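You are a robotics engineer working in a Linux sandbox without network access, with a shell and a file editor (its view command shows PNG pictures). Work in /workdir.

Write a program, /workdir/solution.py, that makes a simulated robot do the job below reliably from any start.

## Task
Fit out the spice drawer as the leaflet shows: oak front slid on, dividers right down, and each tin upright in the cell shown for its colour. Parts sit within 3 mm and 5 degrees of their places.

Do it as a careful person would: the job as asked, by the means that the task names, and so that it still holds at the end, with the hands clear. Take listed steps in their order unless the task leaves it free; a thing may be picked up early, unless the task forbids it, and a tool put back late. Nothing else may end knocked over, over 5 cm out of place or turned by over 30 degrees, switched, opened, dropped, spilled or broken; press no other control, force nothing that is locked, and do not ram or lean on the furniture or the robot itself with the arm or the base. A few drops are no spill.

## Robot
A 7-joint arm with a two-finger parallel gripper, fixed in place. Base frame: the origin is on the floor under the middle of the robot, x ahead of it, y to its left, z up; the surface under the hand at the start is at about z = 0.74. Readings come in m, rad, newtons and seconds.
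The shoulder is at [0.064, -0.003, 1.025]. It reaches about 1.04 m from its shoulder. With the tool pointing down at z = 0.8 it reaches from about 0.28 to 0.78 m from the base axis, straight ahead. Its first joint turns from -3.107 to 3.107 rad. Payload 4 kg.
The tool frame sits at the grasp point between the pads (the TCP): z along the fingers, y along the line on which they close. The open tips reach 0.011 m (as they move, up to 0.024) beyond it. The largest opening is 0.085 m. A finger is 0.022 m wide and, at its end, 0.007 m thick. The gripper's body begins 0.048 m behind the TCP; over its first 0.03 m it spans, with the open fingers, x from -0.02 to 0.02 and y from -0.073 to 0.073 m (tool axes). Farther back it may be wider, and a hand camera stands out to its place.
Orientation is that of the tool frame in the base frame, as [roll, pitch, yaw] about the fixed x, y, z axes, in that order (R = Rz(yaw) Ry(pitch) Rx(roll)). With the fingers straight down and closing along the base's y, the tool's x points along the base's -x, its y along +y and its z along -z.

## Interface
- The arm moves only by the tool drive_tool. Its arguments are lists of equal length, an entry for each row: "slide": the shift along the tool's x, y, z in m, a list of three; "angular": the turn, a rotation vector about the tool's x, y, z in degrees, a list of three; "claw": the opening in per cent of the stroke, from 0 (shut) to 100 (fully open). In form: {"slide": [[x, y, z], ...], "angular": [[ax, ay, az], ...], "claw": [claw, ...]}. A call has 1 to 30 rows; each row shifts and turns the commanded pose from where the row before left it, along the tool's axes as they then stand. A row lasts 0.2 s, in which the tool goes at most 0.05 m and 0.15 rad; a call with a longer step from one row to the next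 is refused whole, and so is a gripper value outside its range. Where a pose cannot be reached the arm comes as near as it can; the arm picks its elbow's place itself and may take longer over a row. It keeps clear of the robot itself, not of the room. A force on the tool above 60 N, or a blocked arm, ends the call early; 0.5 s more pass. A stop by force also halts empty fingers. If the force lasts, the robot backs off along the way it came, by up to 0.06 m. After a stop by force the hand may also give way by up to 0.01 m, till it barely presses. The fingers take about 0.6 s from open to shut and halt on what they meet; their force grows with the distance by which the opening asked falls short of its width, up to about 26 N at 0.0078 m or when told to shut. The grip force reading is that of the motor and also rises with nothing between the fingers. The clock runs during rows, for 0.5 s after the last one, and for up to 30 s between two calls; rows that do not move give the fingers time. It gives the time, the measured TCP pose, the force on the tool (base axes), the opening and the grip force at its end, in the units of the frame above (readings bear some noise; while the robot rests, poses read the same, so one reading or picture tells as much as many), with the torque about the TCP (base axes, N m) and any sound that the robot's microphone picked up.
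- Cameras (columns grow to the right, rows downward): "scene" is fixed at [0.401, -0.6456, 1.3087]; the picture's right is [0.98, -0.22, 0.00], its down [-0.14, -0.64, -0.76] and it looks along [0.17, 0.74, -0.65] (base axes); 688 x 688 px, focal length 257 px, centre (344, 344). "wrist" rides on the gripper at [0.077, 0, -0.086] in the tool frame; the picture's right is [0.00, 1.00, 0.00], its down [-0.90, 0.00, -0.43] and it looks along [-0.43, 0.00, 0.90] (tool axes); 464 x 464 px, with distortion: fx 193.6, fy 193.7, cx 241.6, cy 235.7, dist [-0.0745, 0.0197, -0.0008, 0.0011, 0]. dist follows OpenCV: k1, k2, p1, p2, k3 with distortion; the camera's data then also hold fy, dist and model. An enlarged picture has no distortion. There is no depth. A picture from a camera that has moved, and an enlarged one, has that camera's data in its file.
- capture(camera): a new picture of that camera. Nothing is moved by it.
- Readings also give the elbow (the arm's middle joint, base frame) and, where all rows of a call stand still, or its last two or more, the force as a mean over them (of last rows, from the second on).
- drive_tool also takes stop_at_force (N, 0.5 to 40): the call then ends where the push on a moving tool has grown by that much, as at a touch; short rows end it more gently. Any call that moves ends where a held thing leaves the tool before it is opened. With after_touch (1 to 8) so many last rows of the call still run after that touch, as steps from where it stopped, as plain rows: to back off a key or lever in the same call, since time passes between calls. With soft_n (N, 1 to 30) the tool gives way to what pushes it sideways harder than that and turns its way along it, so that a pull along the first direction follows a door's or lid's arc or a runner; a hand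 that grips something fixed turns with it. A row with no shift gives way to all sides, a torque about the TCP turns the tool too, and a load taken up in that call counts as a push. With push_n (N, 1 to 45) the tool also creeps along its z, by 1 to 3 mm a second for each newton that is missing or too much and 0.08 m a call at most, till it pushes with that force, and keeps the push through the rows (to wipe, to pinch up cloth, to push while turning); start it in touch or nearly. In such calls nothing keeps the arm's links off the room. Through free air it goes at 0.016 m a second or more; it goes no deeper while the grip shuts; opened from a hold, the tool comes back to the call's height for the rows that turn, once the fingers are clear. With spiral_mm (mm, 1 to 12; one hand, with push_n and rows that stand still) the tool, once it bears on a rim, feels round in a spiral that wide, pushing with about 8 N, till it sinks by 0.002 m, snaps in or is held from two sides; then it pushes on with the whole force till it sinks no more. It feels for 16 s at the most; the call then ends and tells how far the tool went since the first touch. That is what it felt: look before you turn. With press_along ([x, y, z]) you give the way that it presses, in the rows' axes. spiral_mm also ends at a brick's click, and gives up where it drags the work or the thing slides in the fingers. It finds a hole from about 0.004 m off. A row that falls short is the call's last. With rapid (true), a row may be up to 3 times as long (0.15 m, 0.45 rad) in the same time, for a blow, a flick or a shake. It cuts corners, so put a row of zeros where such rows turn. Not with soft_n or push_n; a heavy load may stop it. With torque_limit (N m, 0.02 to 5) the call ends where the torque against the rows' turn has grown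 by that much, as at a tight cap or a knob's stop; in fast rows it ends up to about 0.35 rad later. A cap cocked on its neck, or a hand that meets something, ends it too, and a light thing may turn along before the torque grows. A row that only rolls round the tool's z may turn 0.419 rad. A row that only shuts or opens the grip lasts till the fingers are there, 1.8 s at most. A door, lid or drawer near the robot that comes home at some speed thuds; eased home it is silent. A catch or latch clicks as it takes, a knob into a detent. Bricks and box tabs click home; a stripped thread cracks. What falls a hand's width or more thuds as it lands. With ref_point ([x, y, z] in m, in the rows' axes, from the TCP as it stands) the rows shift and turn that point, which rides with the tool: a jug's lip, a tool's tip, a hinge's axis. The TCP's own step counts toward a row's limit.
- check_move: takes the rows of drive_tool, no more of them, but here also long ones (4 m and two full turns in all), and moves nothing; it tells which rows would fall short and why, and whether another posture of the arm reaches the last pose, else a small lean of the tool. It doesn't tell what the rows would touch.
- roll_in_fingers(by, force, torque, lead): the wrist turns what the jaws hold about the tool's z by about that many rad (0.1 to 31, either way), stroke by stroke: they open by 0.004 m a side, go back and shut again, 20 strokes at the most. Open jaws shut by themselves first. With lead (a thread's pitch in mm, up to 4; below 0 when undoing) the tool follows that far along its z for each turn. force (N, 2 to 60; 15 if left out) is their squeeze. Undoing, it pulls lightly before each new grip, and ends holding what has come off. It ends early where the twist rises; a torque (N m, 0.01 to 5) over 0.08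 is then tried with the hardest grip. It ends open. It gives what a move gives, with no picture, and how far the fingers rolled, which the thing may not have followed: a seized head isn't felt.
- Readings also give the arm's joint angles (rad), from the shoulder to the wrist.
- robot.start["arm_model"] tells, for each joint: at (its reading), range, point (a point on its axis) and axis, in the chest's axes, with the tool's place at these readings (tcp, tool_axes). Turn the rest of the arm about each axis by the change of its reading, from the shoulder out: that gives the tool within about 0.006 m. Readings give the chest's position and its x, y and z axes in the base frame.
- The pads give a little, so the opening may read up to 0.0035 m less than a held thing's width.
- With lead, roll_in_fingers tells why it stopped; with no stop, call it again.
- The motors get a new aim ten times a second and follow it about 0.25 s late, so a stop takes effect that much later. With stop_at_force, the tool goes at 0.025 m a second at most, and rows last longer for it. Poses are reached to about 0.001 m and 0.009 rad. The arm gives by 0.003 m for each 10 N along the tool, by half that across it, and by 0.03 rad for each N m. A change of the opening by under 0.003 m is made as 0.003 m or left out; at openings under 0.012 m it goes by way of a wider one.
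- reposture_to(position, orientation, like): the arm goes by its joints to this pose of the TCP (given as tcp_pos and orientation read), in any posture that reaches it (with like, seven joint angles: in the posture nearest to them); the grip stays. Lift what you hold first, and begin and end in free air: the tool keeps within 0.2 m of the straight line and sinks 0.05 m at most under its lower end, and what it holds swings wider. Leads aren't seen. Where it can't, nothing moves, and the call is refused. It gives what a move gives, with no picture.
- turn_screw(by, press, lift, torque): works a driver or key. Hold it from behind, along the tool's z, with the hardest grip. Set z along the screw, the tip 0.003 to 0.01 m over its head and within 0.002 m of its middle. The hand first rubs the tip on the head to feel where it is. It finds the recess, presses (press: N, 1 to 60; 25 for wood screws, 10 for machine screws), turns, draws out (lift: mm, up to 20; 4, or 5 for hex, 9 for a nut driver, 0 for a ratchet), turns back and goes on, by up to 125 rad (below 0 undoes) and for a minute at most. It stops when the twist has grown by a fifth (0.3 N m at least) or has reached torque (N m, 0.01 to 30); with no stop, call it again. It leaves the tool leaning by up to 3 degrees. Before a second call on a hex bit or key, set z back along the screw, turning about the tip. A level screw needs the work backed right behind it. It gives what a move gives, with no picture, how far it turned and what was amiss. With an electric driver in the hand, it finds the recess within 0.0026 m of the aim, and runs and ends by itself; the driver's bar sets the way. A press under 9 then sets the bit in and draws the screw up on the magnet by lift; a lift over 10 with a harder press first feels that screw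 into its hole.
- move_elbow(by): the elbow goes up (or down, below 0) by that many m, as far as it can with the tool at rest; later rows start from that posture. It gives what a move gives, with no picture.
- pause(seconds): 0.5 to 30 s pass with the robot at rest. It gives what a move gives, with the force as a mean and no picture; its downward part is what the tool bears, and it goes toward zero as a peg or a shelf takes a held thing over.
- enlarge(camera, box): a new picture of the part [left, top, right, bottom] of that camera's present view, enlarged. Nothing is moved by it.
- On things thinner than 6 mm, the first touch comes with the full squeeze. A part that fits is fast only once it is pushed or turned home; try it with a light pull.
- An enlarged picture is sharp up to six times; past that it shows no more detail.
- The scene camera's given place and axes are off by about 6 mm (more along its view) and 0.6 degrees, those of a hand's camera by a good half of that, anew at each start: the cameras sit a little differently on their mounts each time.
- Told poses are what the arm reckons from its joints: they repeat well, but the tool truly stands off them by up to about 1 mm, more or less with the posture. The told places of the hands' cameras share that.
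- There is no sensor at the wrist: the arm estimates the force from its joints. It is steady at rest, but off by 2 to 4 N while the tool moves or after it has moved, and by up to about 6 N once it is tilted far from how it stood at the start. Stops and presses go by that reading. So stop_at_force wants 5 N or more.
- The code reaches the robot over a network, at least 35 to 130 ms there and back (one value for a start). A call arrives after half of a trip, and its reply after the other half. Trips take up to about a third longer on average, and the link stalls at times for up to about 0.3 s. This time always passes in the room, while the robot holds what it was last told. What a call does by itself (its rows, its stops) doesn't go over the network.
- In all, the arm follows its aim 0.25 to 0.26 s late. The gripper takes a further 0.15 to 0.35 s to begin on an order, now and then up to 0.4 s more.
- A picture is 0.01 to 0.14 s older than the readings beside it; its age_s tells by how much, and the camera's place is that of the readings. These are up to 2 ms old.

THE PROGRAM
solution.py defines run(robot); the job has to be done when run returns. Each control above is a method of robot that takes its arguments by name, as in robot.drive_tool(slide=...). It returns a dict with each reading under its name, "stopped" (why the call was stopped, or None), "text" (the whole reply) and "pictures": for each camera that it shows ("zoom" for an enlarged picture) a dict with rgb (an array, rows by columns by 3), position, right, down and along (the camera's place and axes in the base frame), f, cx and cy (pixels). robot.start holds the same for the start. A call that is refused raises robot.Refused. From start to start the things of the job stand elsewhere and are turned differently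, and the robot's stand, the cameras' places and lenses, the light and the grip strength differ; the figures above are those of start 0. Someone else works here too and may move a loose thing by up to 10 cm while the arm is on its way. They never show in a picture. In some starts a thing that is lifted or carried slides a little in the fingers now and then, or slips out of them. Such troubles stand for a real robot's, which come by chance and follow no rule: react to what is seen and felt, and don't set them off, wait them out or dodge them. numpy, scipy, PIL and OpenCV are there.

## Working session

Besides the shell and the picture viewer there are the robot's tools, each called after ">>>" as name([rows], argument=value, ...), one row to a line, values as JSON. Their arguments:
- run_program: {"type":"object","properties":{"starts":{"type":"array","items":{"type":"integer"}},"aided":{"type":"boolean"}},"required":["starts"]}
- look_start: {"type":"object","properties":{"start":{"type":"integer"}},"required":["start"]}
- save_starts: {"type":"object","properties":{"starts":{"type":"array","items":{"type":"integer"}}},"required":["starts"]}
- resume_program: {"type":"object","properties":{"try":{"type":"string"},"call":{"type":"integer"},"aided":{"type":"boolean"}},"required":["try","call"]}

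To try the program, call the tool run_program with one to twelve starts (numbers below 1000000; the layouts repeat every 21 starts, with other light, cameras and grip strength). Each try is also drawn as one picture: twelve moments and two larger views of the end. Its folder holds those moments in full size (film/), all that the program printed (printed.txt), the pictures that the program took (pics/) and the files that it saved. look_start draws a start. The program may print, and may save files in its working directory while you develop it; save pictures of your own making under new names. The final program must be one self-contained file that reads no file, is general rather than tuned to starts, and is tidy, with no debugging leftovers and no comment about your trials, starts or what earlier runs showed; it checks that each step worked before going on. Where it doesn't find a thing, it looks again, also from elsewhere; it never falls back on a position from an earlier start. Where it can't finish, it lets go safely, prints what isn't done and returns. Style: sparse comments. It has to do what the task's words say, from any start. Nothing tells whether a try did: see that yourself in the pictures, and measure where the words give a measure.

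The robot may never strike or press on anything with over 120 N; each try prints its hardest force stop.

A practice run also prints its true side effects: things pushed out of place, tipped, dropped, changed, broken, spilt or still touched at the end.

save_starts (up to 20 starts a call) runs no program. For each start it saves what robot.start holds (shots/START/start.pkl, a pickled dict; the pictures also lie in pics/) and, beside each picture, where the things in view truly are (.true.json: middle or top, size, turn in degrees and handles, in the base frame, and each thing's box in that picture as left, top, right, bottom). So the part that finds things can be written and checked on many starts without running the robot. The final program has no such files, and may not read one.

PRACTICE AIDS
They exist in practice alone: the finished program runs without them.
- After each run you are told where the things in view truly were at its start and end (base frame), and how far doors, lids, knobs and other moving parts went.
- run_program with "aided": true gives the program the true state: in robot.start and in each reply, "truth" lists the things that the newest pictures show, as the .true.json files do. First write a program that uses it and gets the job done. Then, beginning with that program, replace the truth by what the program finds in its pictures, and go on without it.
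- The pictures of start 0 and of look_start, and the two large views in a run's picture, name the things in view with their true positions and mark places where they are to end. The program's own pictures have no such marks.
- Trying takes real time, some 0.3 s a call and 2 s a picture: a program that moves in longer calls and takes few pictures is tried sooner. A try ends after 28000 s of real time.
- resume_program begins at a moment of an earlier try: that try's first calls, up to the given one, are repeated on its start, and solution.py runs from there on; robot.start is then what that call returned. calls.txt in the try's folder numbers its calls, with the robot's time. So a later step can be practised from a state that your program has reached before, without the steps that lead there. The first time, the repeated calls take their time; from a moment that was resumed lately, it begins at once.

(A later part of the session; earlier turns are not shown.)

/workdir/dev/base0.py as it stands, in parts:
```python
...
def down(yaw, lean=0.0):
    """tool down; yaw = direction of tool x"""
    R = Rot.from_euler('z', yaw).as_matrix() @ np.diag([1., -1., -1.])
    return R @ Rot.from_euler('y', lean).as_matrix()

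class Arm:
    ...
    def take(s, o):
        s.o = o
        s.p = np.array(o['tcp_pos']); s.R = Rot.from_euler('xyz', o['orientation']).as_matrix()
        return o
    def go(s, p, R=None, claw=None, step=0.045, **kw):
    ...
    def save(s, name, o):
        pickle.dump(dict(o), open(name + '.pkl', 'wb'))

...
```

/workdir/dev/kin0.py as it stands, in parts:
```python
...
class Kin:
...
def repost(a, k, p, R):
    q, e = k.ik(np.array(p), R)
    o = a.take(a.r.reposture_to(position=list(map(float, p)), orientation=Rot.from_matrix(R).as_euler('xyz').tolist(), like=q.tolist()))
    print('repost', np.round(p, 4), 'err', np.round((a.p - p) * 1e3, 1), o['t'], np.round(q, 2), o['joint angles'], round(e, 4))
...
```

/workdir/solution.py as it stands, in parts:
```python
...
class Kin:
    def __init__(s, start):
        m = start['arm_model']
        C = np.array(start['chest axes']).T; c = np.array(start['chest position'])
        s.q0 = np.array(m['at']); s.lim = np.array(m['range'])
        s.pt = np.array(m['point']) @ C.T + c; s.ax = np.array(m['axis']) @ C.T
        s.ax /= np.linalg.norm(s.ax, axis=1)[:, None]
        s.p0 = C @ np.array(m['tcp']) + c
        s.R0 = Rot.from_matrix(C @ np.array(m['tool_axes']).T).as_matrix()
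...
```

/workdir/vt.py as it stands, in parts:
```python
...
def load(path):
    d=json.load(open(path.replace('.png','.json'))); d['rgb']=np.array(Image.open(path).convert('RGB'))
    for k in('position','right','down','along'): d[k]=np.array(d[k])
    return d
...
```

View /workdir/m.png

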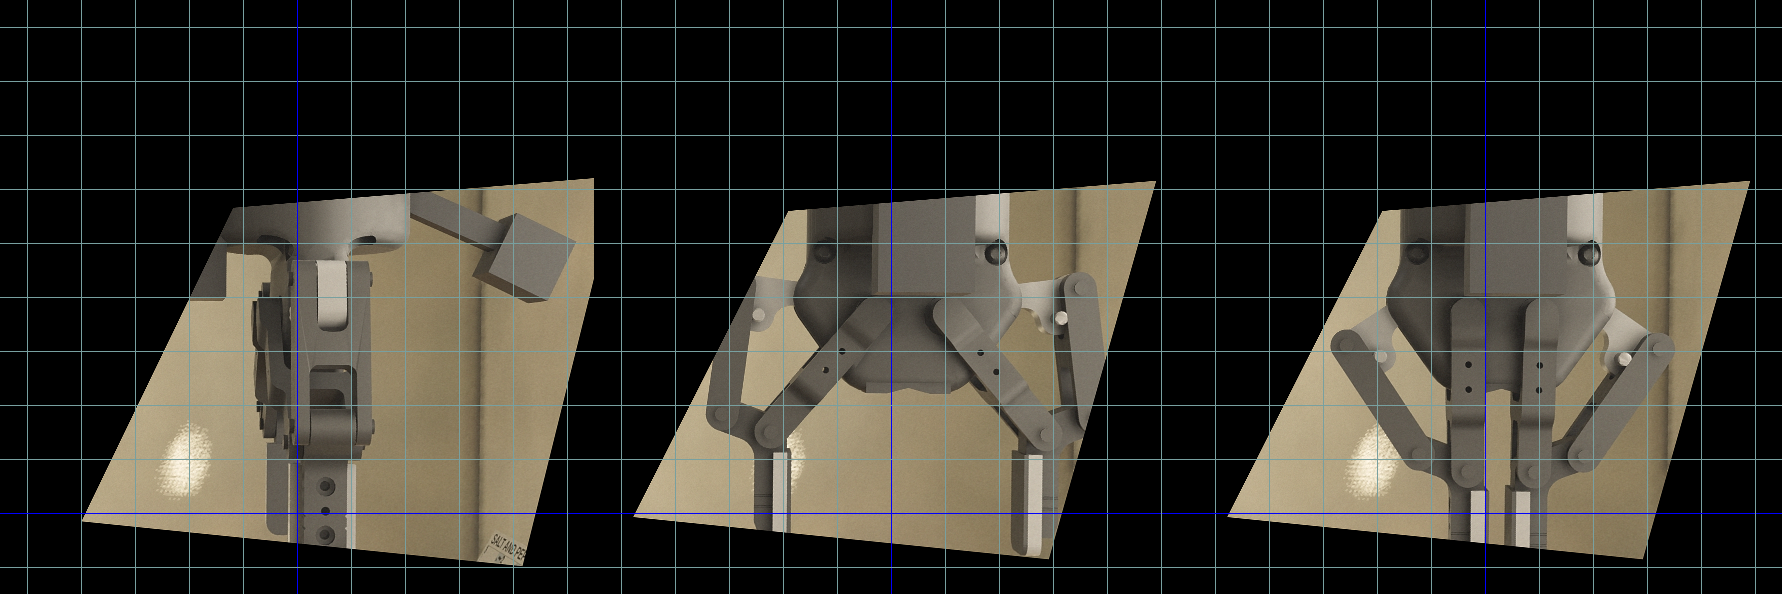

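```bash
cd /workdir; cat dev/base0.py dev/kin0.py > solution.py; cat >> solution.py <<'E'

def run(robot):
    a = Arm(robot); k = Kin(robot.start)
    repost(a, k, [0.45, -0.05, 1.0], down(0))
    a.go([0.57, 0.0, 0.9], down(0.0))
    L=[]
    def raw(s, an=(0,0,0), n=1, **kw):
        o=a.take(robot.drive_tool(slide=[list(map(float,s))]*n, angular=[list(an)]*n, claw=[100]*n, **kw))
        L.append(list(np.array(s)*n)+list(np.array(an)*n)+o['tcp_pos']+o['orientation']+o['joint angles']+o['ft_force'])
    raw((0,0,0))
    for i in range(20): raw((0.0003,0,0))
    for i in range(20): raw((0,0.0003,0))
    for i in range(20): raw((-0.0003,0,0))
    for i in range(20): raw((0,-0.0003,0))
    for i in range(12): raw((0,0,0.0003))
    for i in range(12): raw((0,0,0),(0,0,0.1))
    for i in range(12): raw((0,0,0),(0,0.1,0))
    rng=np.random.default_rng(0)
    for i in range(30): raw(np.r_[rng.normal(size=2)*0.003,0])
    np.save('log.npy',np.array(L))
E
```

```text
(no output)
```

>>> run_program(starts=[3])

```text
start 3: the program ran to its end; ended at 128 s after 149 calls; force stops 0; side effects: none; picture: runs/007_start3/film.png
truly, at the start (base frame, m): oak drawer front middle [0.753, -0.296, 0.786], turned 37.0 degrees; long divider middle [0.766, 0.046, 0.767], turned -94.0 degrees; short divider middle [0.685, -0.025, 0.767], turned -94.0 degrees; short divider middle [0.695, 0.127, 0.767], turned -94.0 degrees; short divider middle [0.723, -0.027, 0.767], turned -94.0 degrees; short divider middle [0.733, 0.125, 0.767], turned -94.0 degrees; cinnamon tin middle [0.608, 0.315, 0.782], turned -124.0 degrees; paprika tin middle [0.538, 0.207, 0.782], turned -90.0 degrees; turmeric tin middle [0.429, -0.255, 0.782], turned -84.0 degrees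; thyme tin middle [0.702, 0.233, 0.782], turned -74.0 degrees; cloves tin middle [0.464, 0.339, 0.782], turned -37.0 degrees; ginger tin middle [0.615, -0.239, 0.782], turned -102.0 degrees; poppy seeds tin middle [0.684, 0.316, 0.782], turned -94.0 degrees; mace tin middle [0.624, 0.22, 0.782], turned -92.0 degrees; nutmeg tin middle [0.603, -0.366, 0.782], turned -94.0 degrees; juniper tin middle [0.509, -0.293, 0.782], turned -33.0 degrees
truly, at the end (base frame, m): oak drawer front middle [0.753, -0.296, 0.786], turned 37.0 degrees; long divider middle [0.766, 0.046, 0.767], turned -94.0 degrees; short divider middle [0.685, -0.025, 0.767], turned -94.0 degrees; short divider middle [0.695, 0.127, 0.767], turned -94.0 degrees; short divider middle [0.723, -0.027, 0.767], turned -94.0 degrees; short divider middle [0.733, 0.125, 0.767], turned -94.0 degrees; cinnamon tin middle [0.608, 0.315, 0.782], turned -124.0 degrees; paprika tin middle [0.538, 0.207, 0.782], turned -90.0 degrees; turmeric tin middle [0.429, -0.255, 0.782], turned -84.0 degrees; thyme tin middle [0.702, 0.233, 0.782], turned -74.0 degrees; cloves tin middle [0.464, 0.339, 0.782], turned -37.0 degrees; ginger tin middle [0.615, -0.239, 0.782], turned -102.0 degrees; mace tin middle [0.624, 0.22, 0.782], turned -92.0 degrees; nutmeg tin middle [0.603, -0.366, 0.782], turned -94.0 degrees; juniper tin middle [0.509, -0.293, 0.782], turned -33.0 degrees; spice drawer box middle [0.568, -0.014, 0.769], turned -90.0 degrees
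repost [ 0.45 -0.05  1.  ] err [-0.4 -0.2 -0.3] 7.5 [-0.13  0.25  0.    1.72  0.    1.17  0.13] [-0.105, 0.25, 0.037, 1.724, -0.014, 1.169, 0.143] 0.0
go [0.57 0.   0.9 ] err [ 0.4 -0.3  1.3] rot [0.03 0.23 0.11] None 9.7 [-0.007, 0.606, -0.009, 1.501, 0.005, 1.033, -0.003] []
```

```bash
cd /workdir; python3 - <<'E'
import numpy as np,glob
np.set_printoptions(precision=1,suppress=True,linewidth=250)
L=np.load(glob.glob('runs/007*/log.npy')[0])
c=np.cumsum(L[:,:3]*[1,-1,-1],0)*1e3; m=(L[:,6:9]-L[0,6:9])*1e3
for a,b in((0,21),(21,41),(41,61),(61,81),(81,93),(117,147)):
    print('cmd x',c[a:b,0]);print('    x',m[a:b,0]);print('cmd y',c[a:b,1]);print('    y',m[a:b,1]);print('    z',m[a:b,2])
print(L[93:105,11]*1e3,L[105:117,10]*1e3)
print((L[:21,12:19]-L[0,12:19]).T*1e3)
E
```

```text
cmd x [0.  0.3 0.6 0.9 1.2 1.5 1.8 2.1 2.4 2.7 3.  3.3 3.6 3.9 4.2 4.5 4.8 5.1 5.4 5.7 6. ]
    x [0.  0.  0.  0.7 0.9 0.9 2.4 2.3 2.3 2.3 2.3 3.2 3.7 3.6 3.6 4.4 4.4 5.1 5.  5.8 5.8]
cmd y [-0. -0. -0. -0. -0. -0. -0. -0. -0. -0. -0. -0. -0. -0. -0. -0. -0. -0. -0. -0. -0.]
    y [ 0.  -0.1 -0.1  0.3  0.2  0.2  0.3  0.2  0.2  0.2  0.2 -0.6  0.7  0.6  0.6 -0.3 -0.2  0.8  0.7  0.   0.2]
    z [ 0.   0.   0.1 -0.4  0.1  0.   0.4  0.3  0.3  0.3  0.3  0.2  0.2  0.1  0.2  0.4  0.4  0.3  0.2  0.1  0.1]
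cmd x [6. 6. 6. 6. 6. 6. 6. 6. 6. 6. 6. 6. 6. 6. 6. 6. 6. 6. 6. 6.]
    x [5.8 5.8 5.8 6.2 6.1 6.1 6.1 5.6 5.6 6.2 6.3 5.8 5.8 5.8 5.8 6.2 6.1 6.1 6.1 5.5]
cmd y [-0.3 -0.6 -0.9 -1.2 -1.5 -1.8 -2.1 -2.4 -2.7 -3.  -3.3 -3.6 -3.9 -4.2 -4.5 -4.8 -5.1 -5.4 -5.7 -6. ]
    y [ 0.2  0.2  0.2 -1.3 -1.2 -1.2 -1.2 -2.2 -2.1 -2.8 -2.7 -3.6 -3.5 -3.5 -3.5 -4.8 -4.7 -4.7 -4.7 -6. ]
    z [0.2 0.1 0.1 0.4 0.3 0.4 0.3 0.1 0.1 0.2 0.2 0.4 0.4 0.3 0.4 0.5 0.3 0.4 0.4 0.3]
cmd x [5.7 5.4 5.1 4.8 4.5 4.2 3.9 3.6 3.3 3.  2.7 2.4 2.1 1.8 1.5 1.2 0.9 0.6 0.3 0. ]
    x [5.5 5.5 5.5 5.5 4.5 4.1 4.1 3.4 3.7 3.7 2.9 2.9 2.2 1.5 1.5 1.5 1.5 0.7 0.5 0.6]
cmd y [-6. -6. -6. -6. -6. -6. -6. -6. -6. -6. -6. -6. -6. -6. -6. -6. -6. -6. -6. -6.]
    y [-5.9 -5.9 -5.9 -5.9 -5.  -6.  -6.  -5.5 -5.9 -5.8 -5.3 -5.3 -6.  -5.4 -5.5 -5.5 -5.5 -5.7 -5.6 -5.6]
    z [0.3 0.3 0.3 0.3 0.4 0.4 0.5 0.1 0.  0.1 0.1 0.1 0.  0.3 0.4 0.4 0.4 0.5 0.1 0.1]
cmd x [0. 0. 0. 0. 0. 0. 0. 0. 0. 0. 0. 0. 0. 0. 0. 0. 0. 0. 0. 0.]
    x [-0.2 -0.2 -0.3 -0.3  0.2  0.2 -0.3 -0.3  0.1  0.1  0.1  0.1 -0.3 -0.2 -0.3 -0.3  0.5 -0.3 -0.3 -0.3]
cmd y [-5.7 -5.4 -5.1 -4.8 -4.5 -4.2 -3.9 -3.6 -3.3 -3.  -2.7 -2.4 -2.1 -1.8 -1.5 -1.2 -0.9 -0.6 -0.3 -0. ]
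    y [-5.1 -5.2 -5.2 -5.2 -3.9 -4.  -3.6 -3.7 -2.8 -2.9 -2.9 -2.9 -1.3 -1.4 -1.4 -1.4 -0.6  0.1  0.   0. ]
    z [ 0.   0.1  0.   0.1  0.  -0.1  0.1  0.1  0.2  0.2  0.2  0.2  0.   0.2  0.1  0.1  0.   0.1  0.2  0.1]
cmd x [0. 0. 0. 0. 0. 0. 0. 0. 0. 0. 0. 0.]
    x [-0.3 -0.3  0.4  0.4  0.4  0.   0.1  0.1  0.1  0.1  0.1  0.1]
cmd y [-0. -0. -0. -0. -0. -0. -0. -0. -0. -0. -0. -0.]
    y [0.  0.  0.8 0.7 0.7 0.6 0.7 0.6 0.6 0.6 0.6 0.6]
    z [ 0.1  0.2 -1.1 -1.  -1.  -2.1 -2.1 -2.  -3.  -3.1 -3.  -3. ]
cmd x [  0.4   2.3   0.7   4.6   2.5   0.6  -6.4 -10.1 -11.7 -10.5 -10.9 -12.9 -10.2 -12.4 -13.8 -16.8 -17.3 -16.6 -18.6 -16.2 -20.  -16.  -15.2 -10.8  -5.4  -4.3  -4.3  -8.2  -6.9 -10.5]
    x [  0.5   2.2   0.4   4.7   3.2   0.7  -6.5  -9.8 -11.1 -10.8 -10.9 -12.7 -10.7 -12.2 -13.8 -17.3 -17.7 -16.9 -18.5 -16.2 -20.  -15.9 -15.3 -11.7  -6.2  -4.7  -4.9  -9.   -8.  -10.7]
cmd y [  0.4   0.1  -1.   -3.8  -0.   -0.2   0.5   2.7   3.6   0.5  -3.6  -4.7  -4.9  -2.2  -2.8  -2.2  -3.8  -4.9  -4.5  -9.  -13.5 -15.9 -14.9 -20.8 -24.8 -21.1 -23.1 -24.3 -26.4 -24.4]
    y [  1.2  -0.1  -0.1  -4.    0.4   0.7   1.7   3.4   4.6   1.2  -2.9  -4.2  -4.3  -1.7  -2.2  -1.3  -3.3  -4.7  -3.4  -7.9 -12.7 -15.5 -14.3 -20.  -24.5 -20.5 -22.9 -23.8 -25.8 -24. ]
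    z [-3.5 -3.7 -4.  -3.2 -3.3 -3.4 -3.6 -3.6 -3.5 -3.3 -3.4 -3.6 -3.5 -3.4 -3.5 -4.4 -4.2 -3.5 -3.5 -3.3 -3.6 -3.3 -3.4 -3.6 -3.5 -3.5 -3.8 -3.6 -3.4 -3.8]
[ -2.  -2.  -2.  -2.  -2. -10. -10. -10. -10. -10. -19. -19.] [ -2.  -2.  -9. -11. -11. -11. -11. -11. -19. -17. -17. -17.]
[[  0.   0.   0.   0.   0.   0.   0.   0.   0.   0.   0.  -2.   0.   0.   0.  -2.   0.   2.   0.   0.   0.]
 [  0.   0.   0.   3.   1.   1.   5.   5.   5.   5.   5.   7.   8.   8.   7.  10.   8.  10.  10.  12.  12.]
 [  0.   0.   0.   2.   2.   2.   2.   2.   2.   2.   2.   2.   2.   2.   2.   2.   2.   2.   2.   2.   2.]
 [  0.   0.   0.  -6.  -6.  -6. -11. -11. -11. -11. -11. -14. -16. -16. -16. -19. -19. -21. -21. -25. -25.]
 [  0.   0.   0.   0.   0.   0.   0.   0.   0.   0.   0.   0.   0.   0.   0.   0.   0.   0.   0.   0.   0.]
 [  0.   0.   0.   2.   2.   2.   6.   4.   4.   4.   4.   6.   7.   7.   7.   9.   9.  11.   9.  13.  11.]
 [  0.   0.   0.   0.   0.   0.   0.   0.   0.   0.   0.   1.   0.   0.   0.   1.   1.   0.   0.   0.   0.]]
```

```bash
cd /workdir; mkdir -p src; cat > src/a_geom.py <<'E'
"""Fits out the spice drawer: oak front, long divider, short dividers, then the tins row by row."""
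import itertools

import cv2
import numpy as np
from scipy.optimize import linear_sum_assignment
from scipy.spatial.transform import Rotation

X, Y, Z = np.eye(3)
DEG = np.pi / 180
TABLE = 0.74
AREA = (0.24, 0.92, -0.74, 0.64)

# A part's frame lies in the middle of its top, z up, x along its length.
DRAWER = np.array([0.314, 0.134, 0.058])
FRONT = np.array([0.156, 0.018, 0.092])
LONG = np.array([0.301, 0.006, 0.044])
SHORT = np.array([0.121, 0.006, 0.044])
TIN = np.array([0.048, 0.048, 0.085])
WALL, FLOOR, PITCH, RACK_FLOOR = 0.010, 0.008, 0.060, 0.005
GROOVES = PITCH * np.array([-1.5, -0.5, 0.5, 1.5])


def frame(position=(0, 0, 0), turn=(0, 0, 0)):
    pose = np.eye(4)
    pose[:3, :3] = turn if np.ndim(turn) == 2 else cv2.Rodrigues(np.array(turn, float))[0]
    pose[:3, 3] = position
    return pose


def inv(pose):
    return frame(-pose[:3, :3].T @ pose[:3, 3], pose[:3, :3].T)


def apply(pose, points):
    return np.asarray(points) @ pose[:3, :3].T + pose[:3, 3]


def rotvec(pose):
    return Rotation.from_matrix(pose[:3, :3]).as_rotvec()


def unit(v):
    return v / (np.linalg.norm(v, axis=-1, keepdims=True) + 1e-12)


def wrap(angle, period=2 * np.pi):
    return (angle + period / 2) % period - period / 2


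def heading(pose):
    return np.arctan2(pose[1, 0], pose[0, 0])


def gap(a, b):
    return np.linalg.norm(a[:2, 3] - b[:2, 3])


def raised(pose, height):
    return frame(height * Z) @ pose


def turned_about(pose, pivot, turn):
    return frame(pivot, turn) @ frame(-np.asarray(pivot)) @ pose


def tool_down(position, yaw, lean=0.0):
    """Tool pose with its x (the camera's side) along yaw; a lean swings the fingers that way."""
    return frame(position, yaw * Z) @ frame(turn=np.pi * X) @ frame(turn=lean * Y)


def box_corners(low, high):
    return np.array(list(itertools.product(*zip(low, high))), float)


def tip_reach(width):
    return 0.057 * np.sqrt(1 - ((width / 2 - 0.006) / 0.057) ** 2) - 0.033


def hand_parts(width):
    """Corner sets of the convex pieces of the hand, in the tool frame; the camera comes last."""
    h, tip = width / 2, tip_reach(width)
    parts = []
    for side in (1, -1):
        knuckle = box_corners((-0.016, h, tip - 0.058), (0.016, h + 0.026, tip - 0.044))
        pieces = [box_corners((-0.011, h, tip - 0.044), (0.011, h + 0.008, tip)),
                  np.vstack([knuckle, box_corners((-0.02, h, tip - 0.044), (0.02, h + 0.012, tip - 0.038))]),
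                  np.vstack([knuckle, box_corners((-0.02, 0.005, -0.09), (0.02, 0.074, -0.062))])]
        parts += [piece * [1, side, 1] for piece in pieces]
    return parts + [box_corners((-0.02, -0.04, -0.09), (0.02, 0.04, -0.046)),
                    box_corners((-0.062, -0.043, -0.2), (0.03, 0.043, -0.078)),
                    box_corners((0.06, -0.024, -0.115), (0.104, 0.024, -0.076))]
E
cat > src/b_arm.py <<'E'


class Trouble(Exception):
    """A step did not work out."""


class Arm:
    """Drives the tool along straight paths and keeps track of the pose that it is told to hold."""

    def __init__(self, robot):
        self.robot = robot
        start, model = robot.start, robot.start['arm_model']
        chest = frame(start['chest position'], np.array(start['chest axes']).T)
        joints = apply(chest, model['point'])
        self.shoulder = np.array([*joints[0, :2], joints[1, 2]])
        self.hand = np.linalg.norm(apply(chest, model['tcp']) - joints[5])
        self.reach = np.linalg.norm(joints[3] - joints[1]) + np.linalg.norm(joints[5] - joints[3]) - 0.012
        self.claw = 100.0
        self.load = np.zeros(3)
        self.note(start, True)

    def note(self, reply, anew=False):
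        self.pose = frame(reply['tcp_pos'], Rotation.from_euler('xyz', reply['orientation']).as_matrix())
        self.width, self.joints = reply['width'], reply['joint angles']
        self.force, self.stopped = np.array(reply['ft_force']), reply['stopped']
        if anew:
            self.aim, self.readings = self.pose.copy(), 0

    def azimuth(self, pose):
        return np.arctan2(*(pose[:2, 3] - self.shoulder[:2])[::-1])

    def spare_reach(self, pose):
        return self.reach - np.linalg.norm(pose[:3, 3] - self.hand * pose[:3, 2] - self.shoulder)

    def within_reach(self, pose):
        """Leans the tool about the foot of what it holds, just enough to reach."""
        pivot = apply(pose, self.load)
        axis = unit(np.cross(Z, self.shoulder - pivot))
        for _ in range(40):
            short = -self.spare_reach(pose)
            if short <= 0:
                break
            pose = turned_about(pose, pivot, axis * min(0.05, 2.5 * short + 1e-4))
        return pose

    def split(self, pose):
        """The tool's lean as a rotation vector, and its yaw counted from the arm's own direction."""
        axis = np.cross(-Z, pose[:3, 2])
        lean = unit(axis) * np.arctan2(np.linalg.norm(axis), -pose[2, 2])
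        return lean, wrap(heading(frame(turn=-lean) @ pose) - self.azimuth(pose))

    def path(self, start, end, step):
        """Poses from start to end that never turn the wrist through its dead zone."""
        (lean0, yaw0), (lean1, yaw1) = self.split(start), self.split(end)
        yaw0, yaw1 = yaw0 + self.azimuth(start), yaw1 + self.azimuth(end)
        foot0, foot1 = apply(start, self.load), apply(end, self.load)
        turn = np.hypot(yaw1 - yaw0, np.linalg.norm(lean1 - lean0))
        count = max(1, int(np.ceil(max(np.linalg.norm(foot1 - foot0) / step, turn / 0.13))))
        poses = []
        for s in np.arange(1, count + 1) / count:
            pose = frame(foot0 + s * (foot1 - foot0), lean0 + s * (lean1 - lean0))
            poses.append(self.within_reach(pose @ tool_down((0, 0, 0), yaw0 + s * (yaw1 - yaw0)) @ frame(-self.load)))
        return poses

    def go(self, *targets, step=0.04, width=None, wait=0, free=True, **options):
        """Moves through the targets; True if nothing stopped it. With free, the tool ends in open air."""
        if width is not None:
            self.claw = float(np.clip(width / 0.085 * 100, 0, 100))
        rows, last = [], self.aim
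        for target in targets:
            for pose in self.path(last, target, step):
                move = inv(last) @ pose
                count = int(max(np.linalg.norm(move[:3, 3]) / 0.049, np.linalg.norm(rotvec(move)) / 0.148)) + 1
                for k in range(1, count + 1):
                    rows.append(last @ frame(move[:3, 3] * k / count, rotvec(move) * k / count))
                last = pose
        rows += [last] * wait
        for first in range(0, len(rows), 30):
            poses = [self.aim] + rows[first:first + 30]
            moves = [inv(a) @ b for a, b in zip(poses, poses[1:])]
            self.note(self.robot.drive_tool(slide=[m[:3, 3].tolist() for m in moves],
                                            angular=[(rotvec(m) / DEG).tolist() for m in moves],
                                            claw=[self.claw] * len(moves), **options))
            self.aim = poses[-1]
            miss = inv(self.aim) @ self.pose
            log('   go', self.aim[:3, 3], 'miss', (self.pose[:3, 3] - self.aim[:3, 3]) * 1e3, rotvec(miss) / DEG, 'F', self.force, 'w', self.width, 'q', np.round(self.joints, 1), self.stopped)  # DEV
            if self.stopped or (free and np.linalg.norm(miss[:3, 3]) > 0.006):
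                self.aim, self.readings = self.pose.copy(), 0
                return False
            if free and targets:
                # Each move lands a little off at random, so the mean of the readings tells the aim.
                self.readings += 1
                share = 1 / min(self.readings, 8)
                self.aim = self.aim @ frame(miss[:3, 3] * share, rotvec(miss) * share)
        return True

    def grip(self, width):
        self.go(width=width, wait=6)

    def unwind(self, pose):
        """Goes to the pose in an elbow-up posture."""
        pose = self.within_reach(pose)
        like = [self.azimuth(pose), 0.5, 0.0, 1.2, 0.0, 1.3, self.split(pose)[1]]
        self.note(self.robot.reposture_to(position=pose[:3, 3].tolist(), like=[float(q) for q in like],
                                          orientation=Rotation.from_matrix(pose[:3, :3]).as_euler('xyz').tolist()), True)
E
cat > src/c_cam.py <<'E'


def camera_pose(picture):
    axes = np.array([picture['right'], picture['down'], picture['along']]).T
    return frame(picture['position'], Rotation.from_matrix(axes).as_matrix())


class Shot:
    """An enlarged wrist picture, with the hand and what it holds masked out."""

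    def __init__(self, picture, eye, width):
        self.eye, self.told = eye, camera_pose(picture)
        self.rgb = np.asarray(picture['rgb'], np.float32)
        self.size = np.array(self.rgb.shape[1::-1])
        self.f, self.centre = picture['f'], np.array([picture['cx'], picture['cy']]) - 0.5
        self.tone = cv2.GaussianBlur(np.log(self.rgb + 60) * 160, (0, 0), 0.7)
        self.tool = self.told @ inv(eye.mount)
        self.free = np.ones(self.rgb.shape[:2], np.uint8)
        for part in hand_parts(width)[:-2]:
            self.hide(apply(self.tool, part))

    @property
    def pose(self):
        return self.told @ self.eye.offset

    def pixels(self, points):
        q = apply(inv(self.pose), points)
        return q[..., :2] / np.maximum(q[..., 2:], 0.004) * self.f + self.centre

    def hide(self, points):
        hull = cv2.convexHull(np.clip(self.pixels(points), -2e4, 2e4).astype(np.int32))
        cv2.fillConvexPoly(self.free, hull, 0)
        cv2.polylines(self.free, [hull], True, 0, int(self.f / 35) + 2)

    def shows(self, uv):
        inside = ((uv > 3) & (uv < self.size - 4)).all(-1)
        u, v = np.moveaxis(np.clip(uv, 0, self.size - 1).astype(int), -1, 0)
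        return inside & (self.free[v, u] > 0)

    def sample(self, image, uv):
        uv = uv.astype(np.float32)
        return cv2.remap(image, uv[..., 0], uv[..., 1], cv2.INTER_LINEAR, borderMode=cv2.BORDER_REPLICATE)


class Eye:
    """The wrist camera; offset is where it truly sits relative to its told place."""

    def __init__(self, robot, arm):
        self.robot, self.arm = robot, arm
        self.lens = robot.start['pictures']['wrist']
        self.mount = inv(arm.pose) @ camera_pose(self.lens)
        self.offset = np.eye(4)

    def look(self, points=None):
        """A picture enlarged to the part of the view that holds these points."""
        lens, size = self.lens, self.lens['rgb'].shape[0]
        low, high = np.zeros(2), np.full(2, size)
        if points is not None:
            q = apply(inv(self.arm.pose @ self.mount), points)
            xy = q[:, :2] / np.maximum(q[:, 2:], 0.02)
            r2 = np.minimum((xy ** 2).sum(1, keepdims=True), 2.5)
            uv = xy * (1 + lens['dist'][0] * r2 + lens['dist'][1] * r2 ** 2) * lens['f'] + [lens['cx'], lens['cy']]
            low, high = np.clip(uv.min(0) - 8, 0, size), np.clip(uv.max(0) + 8, 0, size)
        side = int(max((high - low).max(), size / 5))
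        left, top = np.clip((low + high - side) / 2, 0, size - side).astype(int).tolist()
        reply = self.robot.enlarge(camera='wrist', box=[left, top, left + side, top + side])
        record(reply['pictures']['zoom'], self)  # DEV
        return Shot(reply['pictures']['zoom'], self, self.arm.width)
E
cat > src/dev.py <<'E'


import pickle, sys  # DEV
np.set_printoptions(precision=4, suppress=True, linewidth=220)  # DEV
_REC = {'n': 0, 'tag': ''}  # DEV
def log(*a):  # DEV
    import os  # DEV
    with open('log.txt', 'a') as f: print(*[np.round(x, 4 if np.abs(x).max() < 1.3 and np.abs(x).max() > 0.5 and len(x) == 3 and x[2] > 0.7 else 3) if isinstance(x, np.ndarray) and x.size else x for x in a], file=f)  # DEV
def tag(t):  # DEV
    _REC['tag'] = t; log('==', t)  # DEV
def record(pic, eye):  # DEV
    _REC['n'] += 1  # DEV
    d = {k: v for k, v in pic.items() if k != 'rgb'}  # DEV
    d.update(n=_REC['n'], tag=_REC['tag'], width=eye.arm.width, mount=eye.mount, offset=eye.offset.copy(), tool=eye.arm.pose.copy())  # DEV
    with open('shots.pkl', 'ab') as f: pickle.dump(d, f)  # DEV
    log('   shot', _REC['n'], _REC['tag'])  # DEV
E
cat > dev/gather.py <<'E'


def run(robot):
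    arm = Arm(robot); eye = Eye(robot, arm)
    ys = [-0.42, -0.14, 0.14, 0.40]
    if arm.pose[1, 3] > 0: ys = ys[::-1]
    truth = {}
    for i, y in enumerate(ys):
        pose = tool_down([0.56 if abs(y) < 0.2 else 0.52, y, 1.08], 0, 15 * DEG)
        arm.unwind(pose) if i == 0 else arm.go(pose)
        tag('survey'); eye.look()
    for p, yaw in (([0.50, -0.03, 0.95], 0), ([0.57, -0.10, 0.92], -np.pi / 2), ([0.57, 0.04, 0.92], np.pi / 2), ([0.66, -0.03, 0.95], 0), ([0.64, -0.33, 0.96], 0.0)):
        arm.go(tool_down(p, yaw)); tag('close'); eye.look()
E
cat src/a_geom.py src/dev.py src/b_arm.py src/c_cam.py dev/gather.py > solution.py
```

```text
(no output)
```

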